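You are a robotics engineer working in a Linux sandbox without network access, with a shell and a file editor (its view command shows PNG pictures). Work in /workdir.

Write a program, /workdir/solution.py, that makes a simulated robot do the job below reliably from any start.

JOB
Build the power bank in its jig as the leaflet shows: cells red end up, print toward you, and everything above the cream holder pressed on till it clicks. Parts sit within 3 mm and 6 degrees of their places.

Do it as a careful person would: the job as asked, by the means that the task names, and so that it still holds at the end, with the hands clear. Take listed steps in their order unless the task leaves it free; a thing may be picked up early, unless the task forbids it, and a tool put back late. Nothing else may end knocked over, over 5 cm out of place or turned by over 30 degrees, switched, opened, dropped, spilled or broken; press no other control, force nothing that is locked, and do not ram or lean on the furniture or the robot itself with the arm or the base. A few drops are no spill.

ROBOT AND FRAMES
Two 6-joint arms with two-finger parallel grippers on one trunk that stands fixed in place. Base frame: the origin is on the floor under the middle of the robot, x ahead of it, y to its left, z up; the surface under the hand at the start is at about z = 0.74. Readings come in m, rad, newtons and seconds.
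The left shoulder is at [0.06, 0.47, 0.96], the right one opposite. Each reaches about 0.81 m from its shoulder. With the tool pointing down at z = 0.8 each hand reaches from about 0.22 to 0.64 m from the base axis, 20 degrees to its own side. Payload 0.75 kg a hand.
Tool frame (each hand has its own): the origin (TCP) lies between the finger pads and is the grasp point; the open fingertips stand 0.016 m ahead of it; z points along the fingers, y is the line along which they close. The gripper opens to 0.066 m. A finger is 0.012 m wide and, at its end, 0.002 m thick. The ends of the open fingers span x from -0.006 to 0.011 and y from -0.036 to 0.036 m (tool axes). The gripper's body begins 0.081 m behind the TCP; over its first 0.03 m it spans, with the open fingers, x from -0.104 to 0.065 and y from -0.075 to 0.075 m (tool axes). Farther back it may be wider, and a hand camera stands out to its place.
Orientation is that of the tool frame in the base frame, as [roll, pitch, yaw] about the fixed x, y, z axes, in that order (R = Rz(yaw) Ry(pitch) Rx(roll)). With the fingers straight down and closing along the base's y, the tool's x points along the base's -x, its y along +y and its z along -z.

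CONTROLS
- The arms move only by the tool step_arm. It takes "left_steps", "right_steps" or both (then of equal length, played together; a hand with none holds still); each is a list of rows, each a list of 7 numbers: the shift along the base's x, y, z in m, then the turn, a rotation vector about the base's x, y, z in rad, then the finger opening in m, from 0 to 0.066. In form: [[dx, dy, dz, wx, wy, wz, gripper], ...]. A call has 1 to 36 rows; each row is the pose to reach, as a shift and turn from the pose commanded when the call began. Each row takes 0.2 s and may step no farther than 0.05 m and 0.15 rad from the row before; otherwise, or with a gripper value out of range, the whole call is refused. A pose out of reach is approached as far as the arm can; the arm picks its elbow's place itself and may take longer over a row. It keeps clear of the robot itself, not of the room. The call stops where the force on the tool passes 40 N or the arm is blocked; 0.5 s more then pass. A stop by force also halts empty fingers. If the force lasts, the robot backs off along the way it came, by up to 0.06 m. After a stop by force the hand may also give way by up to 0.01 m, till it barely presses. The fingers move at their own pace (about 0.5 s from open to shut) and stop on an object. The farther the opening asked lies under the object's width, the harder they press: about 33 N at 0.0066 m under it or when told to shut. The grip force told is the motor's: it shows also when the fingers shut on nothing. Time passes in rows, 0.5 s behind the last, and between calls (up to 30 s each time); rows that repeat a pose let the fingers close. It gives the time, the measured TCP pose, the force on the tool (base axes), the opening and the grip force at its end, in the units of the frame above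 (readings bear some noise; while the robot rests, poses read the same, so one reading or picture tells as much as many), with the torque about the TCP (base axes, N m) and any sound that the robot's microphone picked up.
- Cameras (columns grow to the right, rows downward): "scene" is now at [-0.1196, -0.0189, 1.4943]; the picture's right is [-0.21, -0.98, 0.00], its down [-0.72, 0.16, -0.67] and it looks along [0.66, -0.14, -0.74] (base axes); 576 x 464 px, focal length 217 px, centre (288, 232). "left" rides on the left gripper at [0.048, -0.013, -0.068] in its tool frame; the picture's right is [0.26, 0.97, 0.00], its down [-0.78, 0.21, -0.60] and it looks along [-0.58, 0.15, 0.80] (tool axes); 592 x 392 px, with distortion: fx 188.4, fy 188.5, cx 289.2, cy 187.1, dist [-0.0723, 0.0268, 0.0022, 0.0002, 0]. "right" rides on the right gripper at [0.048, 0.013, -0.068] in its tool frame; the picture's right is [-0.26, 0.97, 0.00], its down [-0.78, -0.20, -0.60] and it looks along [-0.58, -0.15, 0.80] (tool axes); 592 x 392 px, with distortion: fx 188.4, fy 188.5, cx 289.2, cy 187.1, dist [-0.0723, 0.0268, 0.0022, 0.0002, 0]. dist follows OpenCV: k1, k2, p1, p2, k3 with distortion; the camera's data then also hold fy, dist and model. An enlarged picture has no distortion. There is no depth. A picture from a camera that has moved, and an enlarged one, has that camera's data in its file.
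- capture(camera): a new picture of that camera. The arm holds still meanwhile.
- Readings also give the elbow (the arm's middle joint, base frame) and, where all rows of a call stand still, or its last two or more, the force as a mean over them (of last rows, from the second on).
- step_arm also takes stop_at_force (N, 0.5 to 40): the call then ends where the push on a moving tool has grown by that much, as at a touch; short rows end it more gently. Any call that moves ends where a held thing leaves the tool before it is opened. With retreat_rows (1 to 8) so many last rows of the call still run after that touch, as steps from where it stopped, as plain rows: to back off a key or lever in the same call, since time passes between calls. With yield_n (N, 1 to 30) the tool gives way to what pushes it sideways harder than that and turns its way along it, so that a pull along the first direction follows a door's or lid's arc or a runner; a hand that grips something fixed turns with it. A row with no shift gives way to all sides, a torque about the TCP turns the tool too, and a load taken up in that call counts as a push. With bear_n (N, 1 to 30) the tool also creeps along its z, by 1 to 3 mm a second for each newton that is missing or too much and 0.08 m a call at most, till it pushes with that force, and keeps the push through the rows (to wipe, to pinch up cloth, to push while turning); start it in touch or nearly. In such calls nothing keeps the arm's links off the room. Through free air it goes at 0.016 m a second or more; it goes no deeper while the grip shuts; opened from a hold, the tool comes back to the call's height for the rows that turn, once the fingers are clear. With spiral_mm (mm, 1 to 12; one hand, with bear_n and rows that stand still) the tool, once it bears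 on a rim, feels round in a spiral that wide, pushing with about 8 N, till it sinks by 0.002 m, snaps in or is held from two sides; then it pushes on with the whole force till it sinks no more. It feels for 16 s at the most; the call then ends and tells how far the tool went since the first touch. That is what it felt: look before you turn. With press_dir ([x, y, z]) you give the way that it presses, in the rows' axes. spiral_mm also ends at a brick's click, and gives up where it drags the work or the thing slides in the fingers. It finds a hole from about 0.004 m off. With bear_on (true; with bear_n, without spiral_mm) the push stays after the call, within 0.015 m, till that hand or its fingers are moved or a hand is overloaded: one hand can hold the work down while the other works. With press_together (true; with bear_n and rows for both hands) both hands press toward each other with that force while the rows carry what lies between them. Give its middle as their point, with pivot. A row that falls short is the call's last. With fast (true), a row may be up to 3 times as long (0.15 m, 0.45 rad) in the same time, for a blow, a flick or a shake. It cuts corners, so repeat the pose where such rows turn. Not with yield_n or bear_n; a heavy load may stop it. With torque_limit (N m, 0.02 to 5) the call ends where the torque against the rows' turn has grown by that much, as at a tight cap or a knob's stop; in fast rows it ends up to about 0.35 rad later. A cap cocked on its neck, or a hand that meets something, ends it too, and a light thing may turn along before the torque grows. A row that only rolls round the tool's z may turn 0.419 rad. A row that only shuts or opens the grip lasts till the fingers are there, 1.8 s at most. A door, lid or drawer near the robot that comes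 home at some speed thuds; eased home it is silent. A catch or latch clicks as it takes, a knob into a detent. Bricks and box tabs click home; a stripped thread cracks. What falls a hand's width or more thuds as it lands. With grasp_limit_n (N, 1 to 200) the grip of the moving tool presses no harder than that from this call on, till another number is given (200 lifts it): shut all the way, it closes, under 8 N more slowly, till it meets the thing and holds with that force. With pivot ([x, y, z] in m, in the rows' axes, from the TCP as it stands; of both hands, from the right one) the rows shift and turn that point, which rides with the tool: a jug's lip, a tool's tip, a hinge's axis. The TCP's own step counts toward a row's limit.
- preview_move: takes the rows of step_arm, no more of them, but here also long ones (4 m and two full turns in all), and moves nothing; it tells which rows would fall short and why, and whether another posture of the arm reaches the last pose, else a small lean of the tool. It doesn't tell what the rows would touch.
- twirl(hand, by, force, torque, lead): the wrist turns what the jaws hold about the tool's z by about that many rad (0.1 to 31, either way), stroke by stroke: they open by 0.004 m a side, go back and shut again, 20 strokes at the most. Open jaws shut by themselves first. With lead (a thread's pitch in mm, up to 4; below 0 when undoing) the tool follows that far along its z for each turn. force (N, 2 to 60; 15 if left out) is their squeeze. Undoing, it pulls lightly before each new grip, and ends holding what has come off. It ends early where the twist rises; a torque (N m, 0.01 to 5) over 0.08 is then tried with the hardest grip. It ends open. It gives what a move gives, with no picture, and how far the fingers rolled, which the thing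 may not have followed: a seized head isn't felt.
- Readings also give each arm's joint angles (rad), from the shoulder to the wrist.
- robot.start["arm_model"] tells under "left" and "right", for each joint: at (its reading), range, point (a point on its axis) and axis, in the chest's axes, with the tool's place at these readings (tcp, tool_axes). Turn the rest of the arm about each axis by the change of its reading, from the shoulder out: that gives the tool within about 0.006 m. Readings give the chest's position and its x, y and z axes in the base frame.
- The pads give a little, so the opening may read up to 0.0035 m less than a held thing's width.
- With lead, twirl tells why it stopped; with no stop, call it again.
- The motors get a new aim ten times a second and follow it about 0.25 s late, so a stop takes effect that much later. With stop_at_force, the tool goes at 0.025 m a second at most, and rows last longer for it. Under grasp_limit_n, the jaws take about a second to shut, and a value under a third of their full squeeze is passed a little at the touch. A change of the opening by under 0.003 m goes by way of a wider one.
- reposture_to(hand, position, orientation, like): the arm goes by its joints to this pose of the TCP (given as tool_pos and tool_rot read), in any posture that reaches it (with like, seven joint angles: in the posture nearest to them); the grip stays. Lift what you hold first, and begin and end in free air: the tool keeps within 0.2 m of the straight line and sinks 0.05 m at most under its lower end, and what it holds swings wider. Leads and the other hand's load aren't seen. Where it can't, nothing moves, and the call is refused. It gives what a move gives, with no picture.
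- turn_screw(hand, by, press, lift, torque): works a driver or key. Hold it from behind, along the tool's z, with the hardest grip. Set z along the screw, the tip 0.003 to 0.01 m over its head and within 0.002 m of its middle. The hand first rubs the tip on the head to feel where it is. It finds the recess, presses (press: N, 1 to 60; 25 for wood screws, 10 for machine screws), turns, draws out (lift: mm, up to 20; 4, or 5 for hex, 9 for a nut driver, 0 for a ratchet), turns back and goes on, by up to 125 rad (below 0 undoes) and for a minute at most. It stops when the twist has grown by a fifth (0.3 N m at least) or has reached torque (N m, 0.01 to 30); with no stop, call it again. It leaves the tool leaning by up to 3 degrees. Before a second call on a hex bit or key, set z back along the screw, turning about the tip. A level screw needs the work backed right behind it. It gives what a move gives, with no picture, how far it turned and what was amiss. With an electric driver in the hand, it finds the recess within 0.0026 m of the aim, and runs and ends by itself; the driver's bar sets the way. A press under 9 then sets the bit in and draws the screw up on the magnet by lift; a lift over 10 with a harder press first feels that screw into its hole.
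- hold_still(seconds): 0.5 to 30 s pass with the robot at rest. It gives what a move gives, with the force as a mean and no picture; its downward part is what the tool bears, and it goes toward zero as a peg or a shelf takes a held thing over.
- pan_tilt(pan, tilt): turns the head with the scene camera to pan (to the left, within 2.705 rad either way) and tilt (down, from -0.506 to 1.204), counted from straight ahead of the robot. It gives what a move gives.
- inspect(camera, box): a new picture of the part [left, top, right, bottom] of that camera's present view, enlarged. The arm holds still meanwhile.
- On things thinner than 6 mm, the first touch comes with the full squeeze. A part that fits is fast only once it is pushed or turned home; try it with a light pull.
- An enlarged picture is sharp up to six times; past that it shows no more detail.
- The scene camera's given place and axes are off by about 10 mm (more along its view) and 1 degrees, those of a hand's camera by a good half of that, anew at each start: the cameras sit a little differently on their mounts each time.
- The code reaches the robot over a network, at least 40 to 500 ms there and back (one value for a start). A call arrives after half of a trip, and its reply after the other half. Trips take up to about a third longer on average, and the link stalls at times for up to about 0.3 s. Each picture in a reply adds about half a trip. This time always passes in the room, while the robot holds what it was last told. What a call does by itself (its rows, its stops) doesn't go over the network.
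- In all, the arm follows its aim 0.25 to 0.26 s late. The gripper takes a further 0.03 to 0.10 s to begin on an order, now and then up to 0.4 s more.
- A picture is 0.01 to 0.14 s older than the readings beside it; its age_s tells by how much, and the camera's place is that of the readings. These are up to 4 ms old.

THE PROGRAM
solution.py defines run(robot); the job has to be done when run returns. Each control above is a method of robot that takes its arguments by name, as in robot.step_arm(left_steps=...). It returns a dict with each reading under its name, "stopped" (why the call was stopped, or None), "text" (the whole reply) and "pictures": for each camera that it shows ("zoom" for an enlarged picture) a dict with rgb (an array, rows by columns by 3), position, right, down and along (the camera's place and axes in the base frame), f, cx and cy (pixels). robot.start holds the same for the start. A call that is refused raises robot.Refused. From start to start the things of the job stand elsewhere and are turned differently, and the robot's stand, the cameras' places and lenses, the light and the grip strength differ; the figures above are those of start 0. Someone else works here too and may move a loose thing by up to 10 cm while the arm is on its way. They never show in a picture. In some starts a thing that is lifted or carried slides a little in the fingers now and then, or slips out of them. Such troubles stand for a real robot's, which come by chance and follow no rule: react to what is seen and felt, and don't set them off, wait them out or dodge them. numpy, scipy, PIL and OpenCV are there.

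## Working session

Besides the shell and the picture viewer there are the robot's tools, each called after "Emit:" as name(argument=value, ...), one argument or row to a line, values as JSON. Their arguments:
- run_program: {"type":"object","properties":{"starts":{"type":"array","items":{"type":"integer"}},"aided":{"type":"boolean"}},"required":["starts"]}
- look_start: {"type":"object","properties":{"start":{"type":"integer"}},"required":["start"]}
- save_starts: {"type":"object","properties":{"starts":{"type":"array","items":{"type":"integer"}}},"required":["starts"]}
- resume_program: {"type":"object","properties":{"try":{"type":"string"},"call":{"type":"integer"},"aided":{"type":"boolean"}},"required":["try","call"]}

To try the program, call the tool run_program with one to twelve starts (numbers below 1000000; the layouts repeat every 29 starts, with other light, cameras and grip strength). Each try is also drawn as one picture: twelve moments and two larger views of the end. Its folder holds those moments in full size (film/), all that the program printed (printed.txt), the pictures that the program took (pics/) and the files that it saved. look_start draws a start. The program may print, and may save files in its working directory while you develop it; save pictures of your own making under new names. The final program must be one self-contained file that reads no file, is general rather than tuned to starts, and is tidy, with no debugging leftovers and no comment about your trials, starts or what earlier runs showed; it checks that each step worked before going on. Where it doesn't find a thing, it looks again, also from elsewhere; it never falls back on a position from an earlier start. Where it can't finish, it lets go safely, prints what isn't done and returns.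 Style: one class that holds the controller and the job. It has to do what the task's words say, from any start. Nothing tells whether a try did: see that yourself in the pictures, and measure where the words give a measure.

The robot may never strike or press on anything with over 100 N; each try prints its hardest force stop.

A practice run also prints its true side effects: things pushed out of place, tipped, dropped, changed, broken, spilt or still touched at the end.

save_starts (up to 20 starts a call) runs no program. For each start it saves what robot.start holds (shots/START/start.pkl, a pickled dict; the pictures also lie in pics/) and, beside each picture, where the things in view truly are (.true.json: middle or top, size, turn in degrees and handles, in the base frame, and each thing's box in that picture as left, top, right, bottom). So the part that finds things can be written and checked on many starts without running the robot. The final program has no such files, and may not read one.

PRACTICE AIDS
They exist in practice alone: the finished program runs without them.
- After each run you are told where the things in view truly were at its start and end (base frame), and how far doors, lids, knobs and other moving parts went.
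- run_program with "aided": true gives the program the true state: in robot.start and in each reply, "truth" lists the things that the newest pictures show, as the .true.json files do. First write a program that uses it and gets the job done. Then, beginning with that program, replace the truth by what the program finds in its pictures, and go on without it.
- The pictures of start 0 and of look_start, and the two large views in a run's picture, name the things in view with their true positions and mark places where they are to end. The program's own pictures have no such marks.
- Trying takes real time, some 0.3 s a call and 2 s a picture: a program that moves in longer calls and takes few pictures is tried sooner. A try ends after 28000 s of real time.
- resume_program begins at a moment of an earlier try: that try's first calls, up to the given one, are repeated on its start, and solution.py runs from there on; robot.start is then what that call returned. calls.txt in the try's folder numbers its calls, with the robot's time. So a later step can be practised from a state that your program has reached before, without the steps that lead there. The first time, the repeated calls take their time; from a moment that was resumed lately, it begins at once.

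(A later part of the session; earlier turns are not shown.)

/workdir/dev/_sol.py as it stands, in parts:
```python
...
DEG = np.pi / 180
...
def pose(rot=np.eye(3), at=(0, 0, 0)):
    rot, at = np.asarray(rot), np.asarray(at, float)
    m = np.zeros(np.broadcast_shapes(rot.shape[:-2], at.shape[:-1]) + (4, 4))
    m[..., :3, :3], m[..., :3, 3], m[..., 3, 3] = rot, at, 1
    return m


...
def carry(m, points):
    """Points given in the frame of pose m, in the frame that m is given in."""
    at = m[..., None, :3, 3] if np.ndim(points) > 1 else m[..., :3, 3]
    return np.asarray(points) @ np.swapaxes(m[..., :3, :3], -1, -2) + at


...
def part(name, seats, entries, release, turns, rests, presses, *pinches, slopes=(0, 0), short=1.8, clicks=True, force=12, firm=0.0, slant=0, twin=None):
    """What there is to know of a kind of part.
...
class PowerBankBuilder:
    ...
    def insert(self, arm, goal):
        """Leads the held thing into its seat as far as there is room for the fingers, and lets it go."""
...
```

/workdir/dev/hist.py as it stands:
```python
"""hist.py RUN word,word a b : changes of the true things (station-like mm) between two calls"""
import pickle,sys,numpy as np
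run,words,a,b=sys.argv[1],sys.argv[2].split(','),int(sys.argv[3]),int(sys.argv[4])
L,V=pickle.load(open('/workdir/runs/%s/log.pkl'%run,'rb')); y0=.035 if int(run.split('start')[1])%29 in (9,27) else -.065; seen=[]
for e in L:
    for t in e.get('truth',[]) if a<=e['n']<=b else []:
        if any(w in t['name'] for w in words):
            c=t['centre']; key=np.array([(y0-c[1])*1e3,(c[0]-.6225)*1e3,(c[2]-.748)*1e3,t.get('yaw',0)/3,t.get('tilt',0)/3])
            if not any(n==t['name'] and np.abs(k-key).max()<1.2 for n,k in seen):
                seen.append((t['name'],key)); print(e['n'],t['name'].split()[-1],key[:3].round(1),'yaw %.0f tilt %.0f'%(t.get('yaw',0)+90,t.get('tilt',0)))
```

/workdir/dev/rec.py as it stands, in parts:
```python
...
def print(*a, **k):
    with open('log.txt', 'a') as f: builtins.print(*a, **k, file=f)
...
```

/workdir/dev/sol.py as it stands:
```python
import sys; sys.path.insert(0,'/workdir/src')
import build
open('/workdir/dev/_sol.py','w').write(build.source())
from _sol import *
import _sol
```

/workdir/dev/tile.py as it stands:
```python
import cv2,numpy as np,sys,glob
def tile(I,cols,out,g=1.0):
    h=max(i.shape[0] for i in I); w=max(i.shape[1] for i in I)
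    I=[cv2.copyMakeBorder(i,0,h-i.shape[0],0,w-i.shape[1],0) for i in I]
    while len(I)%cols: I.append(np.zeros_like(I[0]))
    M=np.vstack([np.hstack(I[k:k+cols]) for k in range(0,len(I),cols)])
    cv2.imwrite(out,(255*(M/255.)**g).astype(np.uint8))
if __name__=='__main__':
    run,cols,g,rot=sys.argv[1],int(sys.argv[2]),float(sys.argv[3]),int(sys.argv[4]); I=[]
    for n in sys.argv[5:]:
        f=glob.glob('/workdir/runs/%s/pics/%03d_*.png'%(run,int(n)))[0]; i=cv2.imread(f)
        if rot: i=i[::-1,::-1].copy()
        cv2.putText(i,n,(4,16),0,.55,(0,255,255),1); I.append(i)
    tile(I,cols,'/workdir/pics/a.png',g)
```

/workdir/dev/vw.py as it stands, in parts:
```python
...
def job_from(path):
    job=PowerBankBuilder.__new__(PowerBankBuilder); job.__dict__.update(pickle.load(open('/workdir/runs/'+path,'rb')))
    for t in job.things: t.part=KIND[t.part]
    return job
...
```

```bash
cd /workdir/src; sed -n 215,400p h_handle.py
```

```text
            self.travel(arm, joints[free.argmax()])
            self.relax(arm)

    def register(self, arm, thing, seat):
        """A picture of a thing at its seat, by which the arm's frame is also set right against the stack."""
        frame = np.vstack([carry(seat, thing.part.points), seat[:3, 3] + 0.035 * np.array([X, -X, Y, -Y])])
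        pic = self.look_at(arm, thing, frame)
        hiders, pic.blockers = pic.blockers, placed(*pic.hands, (thing.part.shape, thing.pose)).planes
        cover = about(spread(1.2 * MM, 0.005), EYE, seat[:3, 3])
        found = track(self.stack(thing), EYE, pic, cover, (2 * MM, 0.04))
        self.trace("stack " + arm.name, found, EYE, None, seat[:3, 3])  #D
        if found.match > 0.4 and found.seen > (25 if found.match > 0.6 else 40):
            arm.base, pic.pose, cover = inverse(found.pose) @ arm.base, inverse(found.pose) @ pic.pose, found.cover
            if arm.held:
                thing.pose = inverse(found.pose) @ thing.pose
        pic.blockers, pic.cover = hiders, cover + about(spread(0.1 * MM, 0.001), EYE, seat[:3, 3])
        return pic

    def measure(self, arms, thing, seat, cover, *doubts):
        """Measures a thing against the stack with the hands' cameras; tells how well the best picture matches."""
        best = 0
        for arm in arms:
            pic = self.register(arm, thing, seat)
            found = track(thing.part.shape, thing.pose, pic, cover, *doubts)
            self.trace("  thing", found, thing.pose)  #D
            best = max(best, found.match)
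            if found.match > 0.45:
                self.put(thing, found.pose)
                self.face(thing, pic)
                cover = found.cover
        return best

    @staticmethod
    def bearings(arm):
        """The level directions outward from an arm to the jig, and across."""
        outward = unit(-arm.base[:3, 3] * [1, 1, 0])
        return np.array([outward, np.cross(Z, outward)])

    def tool_over(self, arm, goal, height, aside=(0, 0), sloping=1.0):
        """The tool's pose that has the held thing so high over its goal, and aside along the arm's bearings."""
        return nudged(goal, np.r_[aside @ self.bearings(arm) + height * Z, sloping * self.slope(arm, arm.held.part)]) @ arm.grasp

    def foot(self, arm, goal):
        """How far aside of its goal and how high over it the held thing is."""
        step = arm.held.pose[:3, 3] - goal[:3, 3]
        return self.bearings(arm) @ step, step[2]

    def clicked(self, thing):
        return thing.part.clicks and not self.owed

    def slide(self, arm, goal, entry, floor, aside, depth):
        """Lands the held thing short of an opening, far corner first, and slides it outward till it drops in by some depth.

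        Tells whether it went in, and the places that it swept."""
        thing, part = arm.held, arm.held.part
        ready = self.tool_over(arm, goal, entry + 5 * MM, aside - [part.short, 0])
        self.glide(arm, ready, 4 * MM)
        for _ in range(3):
            miss = self.settle(arm, ready, [0.8 * MM, 0.8 * MM, 3 * MM], inverse(arm.grasp)[:3, 3], 3, part.size.max())
            if miss < 2.5:
                break
        before = self.foot(arm, goal)
        tools = [self.tool_over(arm, goal, entry - down * MM, [aside[0] - short * part.short, before[0][1]], sloping) for down, short, sloping in STROKE]
        self.follow(arm, self.posture_near(arm, np.array(tools), arm.joints), learn=False)
        at, height = self.foot(arm, goal)
        print("   peck", self.robot.n, (aside * 1e3).round(1), round(miss, 1), (np.r_[before] * 1e3).round(1), (np.r_[at, height] * 1e3).round(1), (offset(goal, thing.pose)[3:] * 1e3).round(), self.robot.last[arm.name + "_force"])  #D
        if floor < height < entry - np.clip(0.3 * (entry - floor), depth, 5 * MM) and not self.clicked(thing):
            self.glide(arm, self.tool_over(arm, goal, floor or -1.5 * MM, at / 2, 0), 2.5 * MM, learn=False)
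            height = self.foot(arm, goal)[1]
            print("   sunk", (np.r_[self.foot(arm, goal)] * 1e3).round(1), (offset(goal, arm.held.pose)[3:] * 1e3).round(), self.robot.last[arm.name + "_force"])  #D
        if self.clicked(thing) or height < min(max(floor + 4 * MM, entry - 7 * MM), max(entry - depth, floor)):
            return True, None
        self.withdraw(arm, self.tool_over(arm, goal, entry + 9 * MM, at), 5 * MM, learn=False)
        return False, np.linspace(before[0], at, 7)

    def jab(self, arm, goal, entry, floor, aside):
        """Lands the held thing right on a tight opening and bears down on it; tells the same as slide."""
        thing, foot = arm.held, inverse(arm.grasp)[:3, 3]
        self.alight(arm, self.tool_over(arm, goal, entry, aside), foot, 3.7 * MM, 0.45 * MM, thing.part.size.max())
        if self.foot(arm, goal)[1] < entry + 4.5 * MM:
            self.bear_down(arm, foot, thing.part.force, lambda _: self.clicked(thing) or self.foot(arm, goal)[1] < floor)
        print("   jab", self.robot.n, (np.r_[self.foot(arm, goal)] * 1e3).round(1), (offset(goal, thing.pose)[3:] * 1e3).round())  #D
        if not self.clicked(thing):
            self.measure((arm, self.other(arm)), thing, goal, spread([0.5 * MM, 0.5 * MM, 2 * MM], 0.05), SLID)
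        at, height = self.foot(arm, goal)
        if self.clicked(thing) or height < 3.3 * MM and np.linalg.norm(at) < 3 * MM:
            return True, None
        self.withdraw(arm, self.tool_over(arm, goal, max(entry + 9 * MM, height + 5 * MM), at), 3 * MM, learn=False)
        return False, at[None]

    def enter(self, arm, goal, entry, floor):
        """Leads the held thing past a rim and down to a height, trying the likeliest places first."""
        thing, part, popped = arm.held, arm.held.part, self.popped
        spots = np.mgrid[-4:4.1:0.25, -3:3.1:0.25].reshape(2, -1).T * MM
        chances = 1 / (1 + np.square(spots / MM).sum(1)) ** 2
        viewers = [arm]
        for attempt in range(6 if part in (PLUG, BUTTON) else 12):
            if attempt == (0 if part in (PLUG, LID) else 3):
                self.watch(self.other(arm), goal[:3, 3] + (entry + 0.01) * Z)
                viewers.append(self.other(arm))
            if part is PLUG or attempt in (0, 1, 3, 6, 9):
                self.measure(viewers, thing, goal, about(spread(0.8 * MM, 0.015), thing.pose, carry(self.tool(arm), PAD)), SLID)
            if apart(part, thing.pose, goal) > np.pi / 2:
                raise Snag("the %s is held the wrong way round" % part.name)
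            aim = arm, goal, entry, floor, spots[chances.argmax()]
            entered, tried = self.jab(*aim) if part is PLUG else self.slide(*aim, max(2.5 - 0.25 * attempt, 1.5) * MM)
            if entered:
                return
            if self.popped > popped:
                raise Snag("something came loose under the %s" % part.name)
            chances *= 1 - 0.7 * np.exp(-np.square((spots - tried[:, None]) / (0.8 * MM)).sum(2).min(0))
        if part is BUTTON:
            self.put(thing, thing.pose @ part.twin)
        raise Snag("the %s does not enter its seat" % part.name)

    def insert(self, arm, goal):
        """Leads the held thing into its seat as far as there is room for the fingers, and lets it go."""
        thing, part, opening = arm.held, arm.held.part, arm.grip_width + 2 * SPARES[0]
        heights = np.linspace(*part.release, 9)
        gaps = hand_gaps(np.array([self.tool_over(arm, goal, height, sloping=0) for height in heights]), opening, self.obstacles())
        lowest = heights[np.argmax(gaps > min(0.5 * MM, gaps.max() - 0.1 * MM))]
        print("   lowest", lowest, (gaps * 1e3).round(1))  #D
        self.come_over(arm, self.tool_over(arm, goal, part.entries[0] + HOVER), self.tool_over(arm, goal, part.release.mean(), sloping=0))
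        try:
            for entry, floor in zip(part.entries, [*part.entries[1:] + HOVER, lowest]):
                self.enter(arm, goal, entry, floor)
        except Snag:
            if not self.clicked(thing):
                raise
        self.let_go(arm, arm.opening + 3.3 * MM if gaps.max() < MM else opening, 0.03)

    def press(self, arm, thing, point, boldness):
        """Presses on a point of a thing with the shut fingertips till no click is owed, unless the point is covered."""
        part, point = thing.part, carry(thing.pose, point)
        tilt, way, roll = np.mgrid[25:66:8, -40:41:10, 0:360:90].reshape(3, -1) * DEG
        tools, tips = fingertip_poses(point, way + np.arctan2(*(point - arm.base[:3, 3])[1::-1]), tilt, roll)
        costs = self.reach_costs(arm, shifted(tools, 0.015 * Z), shifted(tools, -4 * MM * Z)).min(-1) + 0.3 * (1 - np.cos(roll))
        costs += gap_cost(hand_gaps(shifted(tools, 4 * MM * Z), 0, self.obstacles(arm=arm))) + 2 * np.abs(tilt - part.slant)
        costs += self.random.uniform(0, 2 * (boldness - 1), len(costs))
        if np.isfinite(costs.min()):
            tool, tip = tools[costs.argmin()], tips[costs.argmin()]
            self.rise(arm, 0.015)
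            self.grip(arm, 0)
            self.come_to(arm, shifted(tool, 0.015 * Z), tool)
            self.register(arm, thing, thing.pose)
            print("   press", part.name, (point * 1e3).round(), "tilt %.0f roll %.0f" % (tilt[costs.argmin()] / DEG, roll[costs.argmin()] / DEG))  #D
            self.alight(arm, tool, tip, 5.5 * MM, 0.8 * MM)
            self.bear_down(arm, tip, boldness * bearable(part, point), lambda share: share > part.firm and not self.owed, 1 if part is BUTTON else 6)
            self.dip(arm, -0.02)

    @staticmethod
    def seat_near(thing, seat):
        """The seat, turned as the thing is."""
        like = seat @ thing.part.turns
        return like[np.linalg.norm(offset(like, thing.pose)[:, 3:], axis=1).argmin()]

    def lies_in(self, thing, seat):
        step = offset(self.seat_near(thing, seat), thing.pose)
        return np.linalg.norm(step[:2]) < 2.5 * MM and -3 * MM < step[2] < thing.part.deepest and np.linalg.norm(step[3:5]) < 10 * DEG and abs(step[5]) < 20 * DEG

    def inspect_seat(self, arm, thing, seat):
        """Makes sure that a thing that was let go lies in its seat, and tells how high over it."""
        part, seat, clicked = thing.part, self.seat_near(thing, seat), self.clicked(thing)
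        likely, fits = shifted(seat, np.clip(thing.pose[2, 3] - seat[2, 3], 0, 0.006) / 2 * Z * (not clicked)), []
        for viewer in (arm, self.other(arm)):
            thing.pose = likely
            if viewer is not arm:
                self.watch(viewer, carry(seat, part.middle))
            match = self.measure((viewer,), thing, seat, spread([0.7 * MM, 0.7 * MM, 3 * MM], 0.03), *[SLID] * (not clicked))
            print("   seated %.2f" % match, (offset(seat, thing.pose) * 1e3).round(1))  #D
            if apart(part, thing.pose, seat) > np.pi / 2:
                raise Snag("the %s sits the wrong way round" % part.name)
            if clicked or match > 0.45 and self.lies_in(thing, seat):
                return thing.pose[2, 3] - seat[2, 3]
            fits.append((match, thing.pose))
        thing.pose = max(fits, key=lambda each: each[0])[1]
        raise Snag("the %s is not in its seat" % part.name)
```

```bash
cd /workdir; rm -rf runs/039_* runs/040_*; du -sh runs/* | sort -h | tail -15; cd dev; cat seg.sh; ls ../runs/041_start33 | head -30; ls ../runs/041_start33 | wc -l; cat vw.py lk.py
```

```text
19M	runs/028_start9
19M	runs/029_start8
20M	runs/029_start18
280M	runs/041_start31
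296M	runs/041_start79
297M	runs/041_start30
339M	runs/041_start58
344M	runs/041_start82
345M	runs/041_start119
351M	runs/041_start167
351M	runs/041_start86
377M	runs/041_start96
397M	runs/041_start56
592M	runs/041_start33
682M	runs/041_start112
seg () { awk -v a="call $2 " -v b="call $3 " 'index($0,a){f=1} index($0,b){f=0} f' /workdir/runs/$1/log.txt | grep -v vote | cut -c1-${4:-140}; }
calls.txt
film
film.png
log.pkl
log.txt
pics
printed.txt
solution.py
state_0003.pkl
state_0004.pkl
state_0006.pkl
state_0008.pkl
state_0011.pkl
state_0015.pkl
state_0018.pkl
state_0020.pkl
state_0023.pkl
state_0025.pkl
state_0027.pkl
state_0029.pkl
state_0032.pkl
state_0034.pkl
state_0037.pkl
state_0040.pkl
state_0042.pkl
state_0045.pkl
state_0047.pkl
state_0049.pkl
state_0051.pkl
state_0053.pkl
1220
from sol import *
import pickle
from tile import tile
np.set_printoptions(linewidth=220,suppress=True,precision=2)
KIND={p.name:p for p in PARTS}
def load(run):
    L,V=pickle.load(open('/workdir/runs/%s/log.pkl'%run,'rb')); return L,{v['n']:dict(v,run=run) for v in V}
def view(v):
    rgb=cv2.imread('/workdir/runs/%s/v%04d.png'%(v['run'],v['n']))[...,::-1]; m=v['pose']
    p=picture(dict(rgb=rgb,f=v['f'],cx=v['centre'][0],cy=v['centre'][1],right=m[:3,0],down=m[:3,1],along=m[:3,2],position=m[:3,3])); p.blockers=v['blockers']; return p
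def draw(pic,*bodies,gamma=1.0,scale=1):
    im=(255*(pic.rgb[...,::-1]/255.)**gamma).astype(np.uint8); im=cv2.resize(im,None,fx=scale,fy=scale,interpolation=cv2.INTER_CUBIC)
    cols=[(0,255,255),(255,0,255),(0,255,0),(255,255,0),(0,128,255)]
    for k,(b,m) in enumerate(bodies):
        o=outline(b,m,pic)
        for p,n in zip(o.pixels,o.normals):
            t=np.array([n[1],-n[0]])*1.5; p=(p+.5)*scale-.5
            cv2.line(im,tuple(((p-t)*16).astype(int)),tuple(((p+t)*16).astype(int)),cols[k%5],1,cv2.LINE_AA,4)
    return im
def job_from(path):
    job=PowerBankBuilder.__new__(PowerBankBuilder); job.__dict__.update(pickle.load(open('/workdir/runs/'+path,'rb')))
    for t in job.things: t.part=KIND[t.part]
    return job
def full_view(run,V,n):
    """a stored picture as look() gave it, and the job at that time"""
    job=job_from('%s/state_%04d.pkl'%(run,n)); p=view(V[n]); arm=next((a for a in job.arms if a.name==V[n]['arm']),None)
    p.hands=[b for a in job.arms for b in job.arm_solids(a)[:1 if a is arm else 3]]; p.name=V[n]['arm'] or 'scene'; p.n=n
    return p,job
"""lk.py run cols scale n n n : views with the believed things drawn in"""
from vw import *
import os
run,cols,sc=sys.argv[1],int(sys.argv[2]),float(sys.argv[3]); L,V=load(run); ims=[]; ns=sorted(V)
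for a in sys.argv[4:]:
    plain=a.endswith('p'); n=int(a.rstrip('p')); n=min(ns,key=lambda k:abs(k-n)); p=view(V[n]); nxt=[k for k in ns if k>n]
    job=job_from('%s/state_%04d.pkl'%(run,n))
    im=draw(p,*([] if plain else [(t.part.shape,t.pose) for t in job.things]),gamma=.75,scale=sc); cv2.putText(im,'%d %s'%(n,V[n]['arm']),(4,16),0,.55,(0,255,255),1); ims.append(im)
tile(ims,cols,'/workdir/pics/a.png')
```

```bash
cd /workdir/dev; . ./seg.sh; seg 041_start33 690 900 170 | head -90
```

```text
(no output)
```

```bash
cd /workdir/dev; grep -n "call\|Snag" ../runs/041_start33/log.txt | sed -n 1,200p | cut -c1-200 | tail -60
```

```text
6:== cell [-39.  22.   4.] call 55 real 79 owed 0 try 0
78:== cell [-13.  22.   4.] call 131 real 424 owed 0 try 0
113:== cell [13. 22.  4.] call 187 real 504 owed 0 try 0
147:== cell [-39. -22.   4.] call 246 real 579 owed 0 try 0
171:== cell [39. 22.  4.] call 278 real 640 owed 0 try 0
204:== cell [-13. -22.   4.] call 335 real 708 owed 0 try 0
247:== cell [ 13. -22.   4.] call 397 real 782 owed 0 try 0
283:== cell [ 39. -22.   4.] call 451 real 837 owed 0 try 0
317:== holder [ 0.  0. 56.] call 501 real 896 owed 0 try 0
344:== rail [  0. -22.  57.] call 552 real 966 owed 0 try 0
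376:== rail [ 0. 22. 57.] call 622 real 1122 owed 0 try 0
416:== board [ 0.  0. 66.] call 700 real 1253 owed 0 try 0
458:== display [24.  0. 75.] call 766 real 1387 owed 0 try 0
543:Snag: no display is to be seen.
544:== display [24.  0. 75.] call 856 real 1686 owed 1 try 1
642:Snag: no display is to be seen.
643:== display [24.  0. 75.] call 942 real 1980 owed 1 try 2
718:Snag: no display is to be seen.
719:== display [24.  0. 75.] call 1028 real 2295 owed 1 try 3
794:Snag: no display is to be seen.
795:== display [24.  0. 75.] call 1115 real 2486 owed 1 try 4
876:Snag: no display is to be seen.
877:== display [24.  0. 75.] call 1201 real 2691 owed 1 try 5
961:Snag: no display is to be seen.
962:== display [24.  0. 75.] call 1288 real 2911 owed 1 try 6
1050:Snag: no display is to be seen.
1051:== display [24.  0. 75.] call 1378 real 3115 owed 1 try 7
1124:Snag: no display is to be seen.
1125:== display [24.  0. 75.] call 1462 real 3318 owed 1 try 8
1211:Snag: no display is to be seen.
1212:== display [24.  0. 75.] call 1550 real 3549 owed 1 try 9
1280:Snag: no display is to be seen.
1283:calls 1638 pics 606 real 3704 s cpu 878
```

```bash
cd /workdir/dev; sed -n '1,30p;458,543p' ../runs/041_start33/log.txt | cut -c1-150; cat ../src/c_zcolour.py
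```

```text
0.69 [-0.071 -0.617 -0.748]
right 0.92
right 8 sightings 29
left 0.85
left 8 sightings 53
== cell [-39.  22.   4.] call 55 real 79 owed 0 try 0
     scene slate 0.63 [ 316. -136.   10.] -inf shell
     scene slate 0.45 [225.  36.  10.] 0.96 shell
     scene slate 0.34 [122. -10.  10.] 0.96 shell
     scene cream 0.51 [-328.  -12.   10.] 1.47 holder
     scene teal 0.46 [-202.  -53.   10.] 1.53 cell
     scene teal 0.41 [-314. -162.   10.] 1.45 cell
     scene teal 0.41 [-384.  -67.   10.] 1.42 cell
     scene teal 0.41 [-397. -155.   10.] 1.42 cell
     scene teal 0.41 [-260. -162.   10.] 1.44 cell
     scene teal 0.40 [-344.   90.   10.] 1.39 cell
     scene teal 0.40 [-260.  -96.   10.] 1.45 cell
     scene teal 0.29 [-194. -292.   10.] 1.26 cell
     scene red 0.28 [-67. -88.  10.] 1.32 rail
     scene red 0.18 [ -64. -108.   10.] 1.32 rail
     scene green 0.25 [  -0. -267.   10.] 1.00 board
     scene green 0.12 [  58. -269.   10.] 0.75 board
     scene black 0.59 [ 319. -133.   10.] 1.50 lid
     scene orange 0.88 [430. -80.  10.] 1.76 button
     scene white 0.82 [ 50. -94.  10.] 1.43 plug
     scene white 0.78 [ 359. -327.   10.] 0.97 plug
     scene white 0.77 [ 196. -285.   10.] 1.29 plug
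     scene white 0.59 [ 41. -67.  10.] 1.12 plug
     scene white 0.55 [182. -33.  10.] 0.57 plug
     scene white 0.49 [202. -28.  10.] 0.53 plug
== display [24.  0. 75.] call 766 real 1387 owed 0 try 0
     scene white 0.47 [182. -33.  10.] 0.00 
     scene white 0.42 [204. -26.  10.] 0.00 
     scene white 0.30 [ 305. -167.   10.] 0.63 display
     scene white 0.27 [204.  93.  10.] 0.00 
     scene white 0.26 [ 319. -152.   10.] 0.63 plug
     scene white 0.25 [197. -47.  10.] 0.00 
     scene white 0.24 [160. -52.  10.] 0.00 
     scene white 0.48 [182. -33.  10.] 0.00 
     scene white 0.42 [204. -26.  10.] 0.00 
     scene white 0.29 [ 305. -167.   10.] 0.67 plug
     scene white 0.27 [ 319. -152.   10.] 0.64 plug
     scene white 0.27 [204.  93.  10.] 0.00 
     scene white 0.25 [197. -47.  10.] 0.00 
     scene white 0.24 [160. -52.  10.] 0.00 
     right white 0.19 [  80. -115.   10.] -inf display
     right white 0.17 [ 71. -77.  10.] -inf display
     right white 0.15 [ 168. -106.   10.] -0.44 plug
     right white 0.14 [ 189. -102.   10.] -0.36 plug
     right white 0.13 [241. -49.  10.] -inf display
     right white 0.13 [108. -14.  10.] -inf display
     right white 0.12 [ 67. -57.  10.] -inf display
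     right white 0.08 [ 217. -173.   10.] -inf display
     left white 0.12 [ -46. -215.   10.] -inf display
     left white 0.12 [ -66. -215.   10.] -inf display
     left white 0.11 [ 124. -215.   10.] -inf display
     left white 0.10 [ -18. -215.   10.] -inf display
     left white 0.10 [-109. -214.   10.] -inf display
     left white 0.10 [  96. -215.   10.] -inf display
     left white 0.10 [ -88. -214.   10.] -inf display
     left white 0.19 [-146. -205.   10.] -inf display
     left white 0.18 [-167. -205.   10.] -inf display
     left white 0.18 [-126. -205.   10.] -inf display
     left white 0.07 [-5. -8. 10.] -inf display
     left white 0.07 [ -92. -163.   10.] -inf display
     left white 0.07 [-315. -216.   10.] -inf display
     right white 0.21 [ 365. -108.   10.] 0.45 plug
     right white 0.13 [ 402. -157.   10.] -inf display
     right white 0.12 [ 400. -214.   10.] -inf display
     right white 0.11 [ 402. -134.   10.] -inf display
     right white 0.11 [ 402. -178.   10.] -inf display
     right white 0.10 [ 267. -216.   10.] -inf display
     right white 0.09 [ 401. -112.   10.] -inf display
     right white 0.27 [ 386. -109.   10.] 0.62 plug
     right white 0.25 [373. -94.  10.] 0.38 plug
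     right white 0.15 [401. -93.  10.] -inf display
     right white 0.15 [401. -71.  10.] -inf display
     right white 0.14 [ 402. -123.   10.] -inf display
     right white 0.14 [401. -50.  10.] -inf display
     right white 0.14 [399.  98.  10.] -inf display
     right white 0.36 [177. -54.  10.] 0.00 
     right white 0.31 [197. -49.  10.] 0.00 
     right white 0.28 [158. -59.  10.] 0.00 
     right white 0.21 [ 207. -266.   10.] 0.76 plug
     right white 0.16 [ 251. -214.   10.] -inf display
     right white 0.16 [ 374. -214.   10.] -inf display
     right white 0.15 [ 298. -214.   10.] -inf display
     right white 0.13 [48. 32. 10.] 0.81 display
   doubt display 0.81 [48. 32.  5.] display 0.65
     left white 0.08 [72. 97. 10.] -inf display
     left white 0.08 [ -46. -160.   10.] -inf display
     left white 0.07 [ -90. -164.   10.] -inf display
     left white 0.07 [52. 97. 10.] -inf display
     right white 0.19 [ 190. -268.   10.] 0.78 display
     left white 0.11 [-114. -214.   10.] -inf display
     left white 0.11 [ -93. -215.   10.] -inf display
     left white 0.11 [ -58. -214.   10.] -inf display
     left white 0.10 [-137. -214.   10.] -inf display
     left white 0.10 [-157. -215.   10.] -inf display
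     left white 0.10 [ -37. -215.   10.] -inf display
     left white 0.09 [ -17. -213.   10.] -inf display
     right white 0.40 [ 304. -167.   10.] 0.53 display
     right white 0.39 [ 319. -153.   10.] 0.52 display
     right white 0.31 [ 364. -109.   10.] 0.52 display
     right white 0.22 [ 333. -139.   10.] 0.53 display
     right white 0.13 [ 397. -209.   10.] -inf display
     right white 0.11 [ 400. -157.   10.] -inf display
     right white 0.11 [ 365. -211.   10.] -inf display
     right white 0.31 [ 205. -263.   10.] 0.80 plug
     right white 0.28 [183. -62.  10.] 0.32 display
     right white 0.27 [203. -58.  10.] 0.28 display
     right white 0.24 [163. -65.  10.] 0.25 display
     right white 0.15 [222.  86.  10.] -inf display
     right white 0.15 [105. -33.  10.] -inf display
     right white 0.15 [222. -53.  10.] 0.27 display
Snag: no display is to be seen.
# ---------------------------------------------------------------- colours

def likeness(rgb):
    """How likely each paint is to look like these white-balanced colours."""
    logs = np.log(rgb + 8)[..., None, :]
    tint, light = logs[..., ::2] - logs[..., 1:2], logs.mean(-1)
    pale, full, width, dark, bright = PAINTS[:, :2], PAINTS[:, 2:4], *PAINTS[:, 4:].T
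    length = np.linalg.norm(full - pale, axis=1)
    along = np.clip(((tint - pale) * (full - pale)).sum(-1) / length ** 2, 0, 1)
    off = np.square(tint - pale - along[..., None] * (full - pale)).sum(-1) / width ** 2 + np.square((light - np.clip(light, dark, bright)) / 0.1)
    return (1 + off / 8) ** -5 / (2.5 * width * (length + 2.5 * width) * (bright - dark + 0.25))


def expect(pic, body, m, anything=False):
    """Marks the colours that a known shape gives to the picture."""
    extra = {each.colour for each in body.patches} - {None}
    for piece, corners in zip(body.solids, carry(m, body.corners)):
        depth = (corners - pic.pose[:3, 3]) @ pic.pose[:3, 2] - 0.01
        front, behind = corners[depth > 0], corners[depth <= 0]
        if len(front):
            share = depth[depth > 0, None] / (depth[depth > 0, None] - depth[depth <= 0])
            cuts = front[:, None] + share[..., None] * (behind - front[:, None])
            pixels = project(pic, np.vstack([front, cuts.reshape(-1, 3)]))[0]
            names = COLOURS if anything else {piece.colour} | extra
            names = set(names).union(*[MAY_LOOK.get(name, ()) for name in names])
            hull = cv2.convexHull(pixels.astype(np.int32))
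            mask = cv2.polylines(cv2.fillConvexPoly(np.zeros_like(pic.expected), hull, 1), [hull], True, 1, 5)
            pic.expected |= mask * np.uint16(sum(1 << COLOURS.index(name) for name in names))


def evidence(pic, pixels, like=None):
    """For each paint, from 1 where a pixel shows it unexpectedly to below 0 where it shows the bare mat or table."""
    like = likeness(lookup(pic.smooth, pixels) * pic.gain) if like is None else like
    col, row = np.moveaxis(np.clip(pixels.round().astype(int), 0, pic.size - 1), -1, 0)
    known = (pic.expected[row, col][..., None] >> np.arange(len(COLOURS), dtype=np.uint16)) & 1
    share = like * np.where(known, WONT, RARITY)
    share /= share.sum(-1, keepdims=True) + 0.15
    return (np.minimum((share * (1 - known)) @ KINSHIP, 1) - 0.6 * share[..., :2].sum(-1, keepdims=True)) * in_view(pic, pixels, 0)[..., None]


def showing(part, m, pic, blocked=True):
    """The pixels and colours of the part's surface in a picture, and the share of its usual size that each stands for."""
    skin, eye = part.skin, carry(inverse(m), pic.pose[:3, 3])
    facing = (unit(eye - skin.points) * skin.normals).sum(1)
    index = np.flatnonzero(facing > 0.1)
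    index = index[~hidden(skin.points[index] + 0.2 * MM * skin.normals[index], eye, part.shape.inner)]
    if blocked:
        index = index[~hidden(carry(m, skin.points[index]), pic.pose[:3, 3], pic.blockers)]
    return project(pic, carry(m, skin.points[index]))[0], skin.colours[index], facing[index] * 4 / len(skin.points)


def agreement(part, m, pic):
    """How well the picture's colours bear out the part at this pose (about 1 at best), and how much of it is in view."""
    pixels, colours, shares = showing(part, m, pic)
    if not len(shares):
        return 0.0, 0.0
    return float(evidence(pic, pixels)[np.arange(len(shares)), colours] @ shares), float(in_view(pic, pixels) @ shares)


def halo(part, m, pic):
    """The share of the picture just outside the part's outline that shows some bright thing not accounted for."""
    pixels, depth = project(pic, carry(m, part.points))
    hull = cv2.convexHull(pixels.astype(np.float32))[:, 0]
    ends = np.vstack([hull, hull[:1]])
    lengths = np.r_[0, np.cumsum(np.linalg.norm(np.diff(ends, axis=0), axis=1))]
    rim = np.transpose([np.interp(np.arange(60) / 60 * lengths[-1], lengths, column) for column in ends.T])
    outward = unit((np.roll(rim, -1, 0) - np.roll(rim, 1, 0))[:, ::-1] * [1, -1])
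    return float(np.maximum(evidence(pic, rim + outward * (2 + 1.5 * MM * pic.f / depth.mean()))[:, BRIGHT].max(1), 0).mean())


def ground(points):
    """The height of the mat or the table under each point."""
    mat = MAT.corners[0, :, :2]
    return TABLE * ((points[..., :2] < mat.min(0)) | (points[..., :2] > mat.max(0))).any(-1)


def sunk(part, m):
    """How far a part at this pose would reach into the mat or the table."""
    points = carry(m, part.points)
    return (ground(points) - points[:, 2]).max()


def over_jig(part, m):
    return (np.abs(carry(m, part.middle)[:2]) < BASE.size[:2] / 2 + 5 * MM).all()


def laid(part, attitudes, pic, pixels, deck):
    """The part lying in these attitudes with its middle at these pixels, on a deck of some height or else on the ground."""
    points = carry(attitudes, part.points) - carry(attitudes, part.middle)[:, None]
    middles = ray_to_level(pic, pixels, (deck or TABLE / 2) - points[..., 2].min(1))
    for _ in range(2):
        middles = ray_to_level(pic, pixels, ((deck or ground(middles[:, None] + points)) - points[..., 2]).max(1))
    return shifted(attitudes, middles - carry(attitudes, part.middle))


def apart(part, a, b):
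    """The least angle between two poses of a part, given that it looks alike after its turns."""
    return np.arccos(np.clip((((a @ part.turns)[..., :3, :3] * b[..., None, :3, :3]).sum((-1, -2)).max(-1) - 1) / 2, -1, 1))


def blob(grid, colour, size, tried):
    """The strongest patch of a colour and size in a picture's grid, away from the places already tried."""
    pic = grid.pic
    sharp = pic.f / np.median(project(pic, grid.spots[::20, ::20])[1])
    shown = np.maximum(evidence(pic, grid.pixels, grid.like)[..., COLOURS.index(colour)], 0) * grid.near
    blur = cv2.GaussianBlur(shown, (0, 0), 0.1 * size * sharp, borderType=cv2.BORDER_CONSTANT)
    for spot in tried:
        blur[np.linalg.norm(grid.spots - spot, axis=2) < 0.5 * size + 0.01] = 0
    at = np.unravel_index(blur.argmax(), blur.shape)
    return blur[at], pic, grid.pixels[at], grid.spots[at]


def guesses(part, pic, pixel, deck):
    """Poses of the part, all unlike, that fit the colours about a pixel best."""
    poses, most = laid(part, part.attitudes, pic, pixel, deck), 6 if pic.name == "scene" else 12
    step = part.size.max() / 24 * pic.f / project(pic, poses[0, :3, 3])[1]
    fine = np.moveaxis(np.mgrid[-62:62, -62:62][::-1], 0, -1) / 2 + 0.25
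    maps = evidence(pic, pixel + step * fine).reshape(62, 2, 62, 2, -1).mean((1, 3))
    shifts = np.mgrid[-10:11, -10:11].reshape(2, -1).T
    scores, best = np.zeros(len(poses)), np.zeros((len(poses), 2))
    for i, m in enumerate(poses):
        pixels, colours, shares = showing(part, m, pic, False)
        col, row = np.clip(((pixels - pixel) / step + 31).astype(int), 10, 51).T
        table = shares @ maps.take(((row * 62 + col) * len(COLOURS) + colours)[:, None] + shifts @ [1, 62] * len(COLOURS))
        scores[i], best[i] = table.max(), shifts[table.argmax()]
    poses, kept = laid(part, part.attitudes, pic, pixel + step * best, deck), []
    for i in np.argsort(-scores):
        if len(kept) < most and scores[i] > max(0.5 * scores.max(), 0.1) and (apart(part, poses[i], poses[kept]) > 20 * DEG).all():
            kept.append(i)
    return poses[kept]


def judge(part, m, pics, cover):
    """Fits a rough pose to some pictures in turn, and scores it by their edges and colours."""
    scores, weights = [0], [0.02]
    cover = about(cover, m, carry(m, part.middle))
    for pic in pics:
        found = locate(part.shape, m, pic, cover, 500)
        colour, seen = agreement(part, found.seems, pic)
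        if seen > 0.15 and found.seen:
            weights.append(min(seen, 0.6) * (1 if pic.name == "scene" else 2))
            scores.append(found.match + colour / max(seen, 0.6) ** 0.5 - halo(part, found.seems, pic))
            if found.match > 0.4:
                m, cover = found.pose, found.cover + spread(0.3 * MM, 0.01)
                sight = pic.pose[:3, 3] - carry(m, part.middle)
                m = shifted(m, sight / sight[2] * max(sunk(part, m) - MM, 0))
    score = np.average(scores, weights=weights) - 0.3 * (part.name == "board" and m[2, 2] < 0)
    return Record(part=part, pose=m, cover=cover, score=score, seen=sum(weights), votes=0, seated=False)


def identify(part, pics, pixel):
    """The part's best pose at a pixel of the first picture."""
    cover = spread([0.04 * part.size.max() + MM] * 2 + [3 * MM], [0.08, 0.08, 0.1])
    heights = np.arange(0.12, 0.02, -MM)
    decks = heights[distances(ray_to_level(pics[0], pixel, heights), pics[0].stack) < 0]
    options = [judge(part, m, pics, cover) for deck in (None, *decks[:1]) for m in guesses(part, pics[0], pixel, deck) if not deck or over_jig(part, m)]
    best = max(options, key=lambda option: option.score, default=Record(part=part, score=-np.inf))
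    if options and len(part.turns) == 1:
        options.append(judge(part, best.pose @ HALF_TURN, pics, spread(MM, 0.03)))
    return max(options, key=lambda option: option.score, default=best)


def face_colours(pic, m, points, normals, least=0.6):
    """The colours at points of something at pose m, if the picture shows enough of them well."""
    points, eye = carry(m, points), pic.pose[:3, 3]
    pixels = project(pic, points)[0]
    seen = in_view(pic, pixels) & ((unit(eye - points) @ m[:3, :3] * normals).sum(1) > 0.3) & ~hidden(points, eye, pic.blockers)
    return lookup(pic.smooth, pixels[seen]) + 8 if seen.mean() > least else None


def marked(part, m, pic):
    """1 if the cell's red end, the board's ports, the display's stripe or the shell's print show where pose m has them.

    -1 if they plainly do not, and 0 if the picture does not tell."""
    if part is BOARD:
        matches = [locate(part.shape, each, pic, spread(3 * MM, 0.04)).match for each in (m, m @ HALF_TURN)]
        return np.sign(matches[0] - matches[1]) if max(matches) > 0.6 and np.ptp(matches) > 0.15 else 0
    if part is CELL:
        colours = face_colours(pic, m, *RED_END, 0.12)
        return 0 if colours is None else np.sign(np.percentile(np.log(colours[:, 0] / colours[:, 1]), 85) - 0.25)
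    if part is DISPLAY:
        both = [face_colours(pic, each, STRIPE, Z) for each in (m, m @ HALF_TURN)]
        blues = [np.median(np.log(colours[:, 2] / colours[:, 0])) for colours in both if colours is not None]
        return np.sign(blues[0] - blues[1]) if len(blues) == 2 and np.ptp(blues) > 0.25 else 0
    colours = face_colours(pic, m, PRINT, -Y) if part is SHELL else None
    if colours is None:
        return 0
    light = np.log(colours.mean(1))
    return np.sign(np.percentile(np.abs(light[3:] - light[:-3]), 85) - 0.1)
```

```bash
cd /workdir/dev; sed -n '30,60p' ../runs/041_start33/log.txt | cut -c1-150; cat > /tmp/t.py <<'E'
import sys; sys.path.insert(0,'/workdir/dev')
from vw import *
import glob
run=sys.argv[1]
fs=sorted(glob.glob('/workdir/runs/%s/state_*.pkl'%run))
for n in sys.argv[2:]:
    f=min(fs,key=lambda f:abs(int(f[-8:-4])-int(n)))
    job=job_from(f[len('/workdir/runs/'):]); print(f)
    for t in job.things:
        if not t.seated: print('  ',t.part.name,(carry(t.pose,t.part.middle)*1e3).round(),'tilt %.0f'%(np.arccos(t.pose[2,2])/DEG), 'score %.2f'%t.score)
E
cp /tmp/t.py th.py; ./py th.py 041_start33 131 770; ./py hist.py 041_start33 plug,display 0 800 | head -20
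```

```text
     scene white 0.49 [202. -28.  10.] 0.53 plug
     scene white 0.44 [ 203. -266.   10.] 1.34 plug
   doubt plug 1.43 [ 48. -98.  -1.] plug 1.55
   doubt plug 1.34 [ 202. -258.   -4.] plug 1.42
   doubt plug 1.12 [ 41. -67.  -0.] plug 1.42
   doubt board 1.00 [   6. -259.   -9.] board 1.14
   doubt plug 0.97 [ 361. -325.   -9.] plug 1.09
   doubt shell 0.96 [166. -39.  -1.] shell 1.02
   doubt plug 0.57 [181. -45.   3.] plug -0.41
   doubt plug 0.53 [201. -42.   3.] plug -0.13
     scene white 0.78 [ 359. -327.   10.] 1.02 plug
     scene white 0.49 [182. -33.  10.] 0.00 
     scene white 0.43 [204. -26.  10.] 0.00 
     scene white 0.29 [ 305. -167.   10.] 0.63 display
     scene white 0.27 [197. -47.  10.] 0.00 
     scene white 0.27 [204.  93.  10.] 0.00 
     scene white 0.26 [ 319. -152.   10.] 0.49 plug
   doubt plug 1.02 [ 361. -325.   -9.] plug 1.25
   examined cell 1.16 [ 0.8 -0.3  2.4 11.2  6.2 61.4] tilt 0
   vote cell 1.0 0 88
  chart [5.1 8.1]
  start 5.2 right [-2.121  0.    54.879] 0.0185
   93 far 0.88/87 [0.6 0.2 0.3] [-7.  4.  0.] sd [0.4 0.1 1. ] [ 2.  3. 35.]
   95 near 0.86/87 [-0.   0.2  0.3] [-1.  1.  2.] sd [0.2 0.1 0.7] [ 2.  2. 30.]
   97 at  [ 0.5  0.2 -0.3] [ 5. -2.  1.] 
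   opening 16.5 for 18.5
   100 in hand 0.84/72 [ 0.4 -1.   0.3] [33. -2.  0.] sd [0.2 0.2 0.7] [ 3.  3. 31.]
   vote cell 1.0 1.0 100
  move right seat 3.1
   lowest 0.0 [3.  3.  3.  3.  3.2 3.2 3.4 4.4 4.5]
   104 stack right 0.85/11 [ 0.  -0.1 -0.1] [0. 0. 0.] sd [0.2 0.2 1.2] [5. 5. 4.]
/workdir/runs/041_start33/state_0131.pkl
   holder [-337.   -9.    9.] tilt 0 score 1.47
   cell [-201.  -64.   32.] tilt 2 score 1.53
   cell [-308. -174.   32.] tilt 0 score 1.45
   cell [-380.  -76.   32.] tilt 2 score 1.42
   cell [-390. -165.   32.] tilt 3 score 1.42
   cell [-256. -174.   32.] tilt 1 score 1.44
   cell [-339.   76.   32.] tilt 4 score 1.39
   cell [-256. -109.   32.] tilt 1 score 1.45
   cell [-39.  22.  38.] tilt 0 score 1.26
   rail [-51. -78.  11.] tilt 6 score 1.32
   rail [ -66. -112.    7.] tilt 94 score 1.32
   lid [ 324. -128.   11.] tilt 0 score 1.50
   button [439. -69.  -2.] tilt 4 score 1.76
   plug [ 48. -99.  10.] tilt 1 score 1.55
   plug [ 199. -272.   -1.] tilt 84 score 1.42
   plug [ 41. -66.  10.] tilt 3 score 1.42
   board [   6. -259.    4.] tilt 1 score 1.14
   shell [166. -39.  43.] tilt 0 score 1.02
   plug [ 358. -327.    2.] tilt 2 score 1.25
/workdir/runs/041_start33/state_0770.pkl
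   lid [ 324. -128.   11.] tilt 0 score 1.50
   button [439. -69.  -2.] tilt 4 score 1.76
   plug [ 48. -99.  10.] tilt 1 score 1.55
   plug [ 199. -272.   -1.] tilt 84 score 1.42
   plug [ 41. -66.  10.] tilt 3 score 1.42
   shell [166. -39.  43.] tilt 0 score 1.02
   plug [ 358. -327.    2.] tilt 2 score 1.25
1 display [ 198.  -272.5    0. ] yaw 89 tilt 0
1 plug [ 48.  -98.5  10. ] yaw 58 tilt 0
```

```bash
cd /workdir/dev; ls ../runs/041_start33/v*.png | head -40 | xargs -n1 basename | tr '\n' ' '; ./py lk.py 041_start33 3 0.9 63p 66p 69p 72p 75p 78p
```

```text
v0003.png v0004.png v0006.png v0008.png v0011.png v0015.png v0018.png v0020.png v0023.png v0025.png v0027.png v0029.png v0032.png v0034.png v0037.png v0040.png v0042.png v0045.png v0047.png v0049.png v0051.png v0053.png v0056.png v0057.png v0058.png v0060.png v0062.png v0064.png v0066.png v0069.png v0072.png v0074.png v0076.png v0078.png v0079.png v0080.png v0082.png v0084.png v0085.png v0086.png 
```

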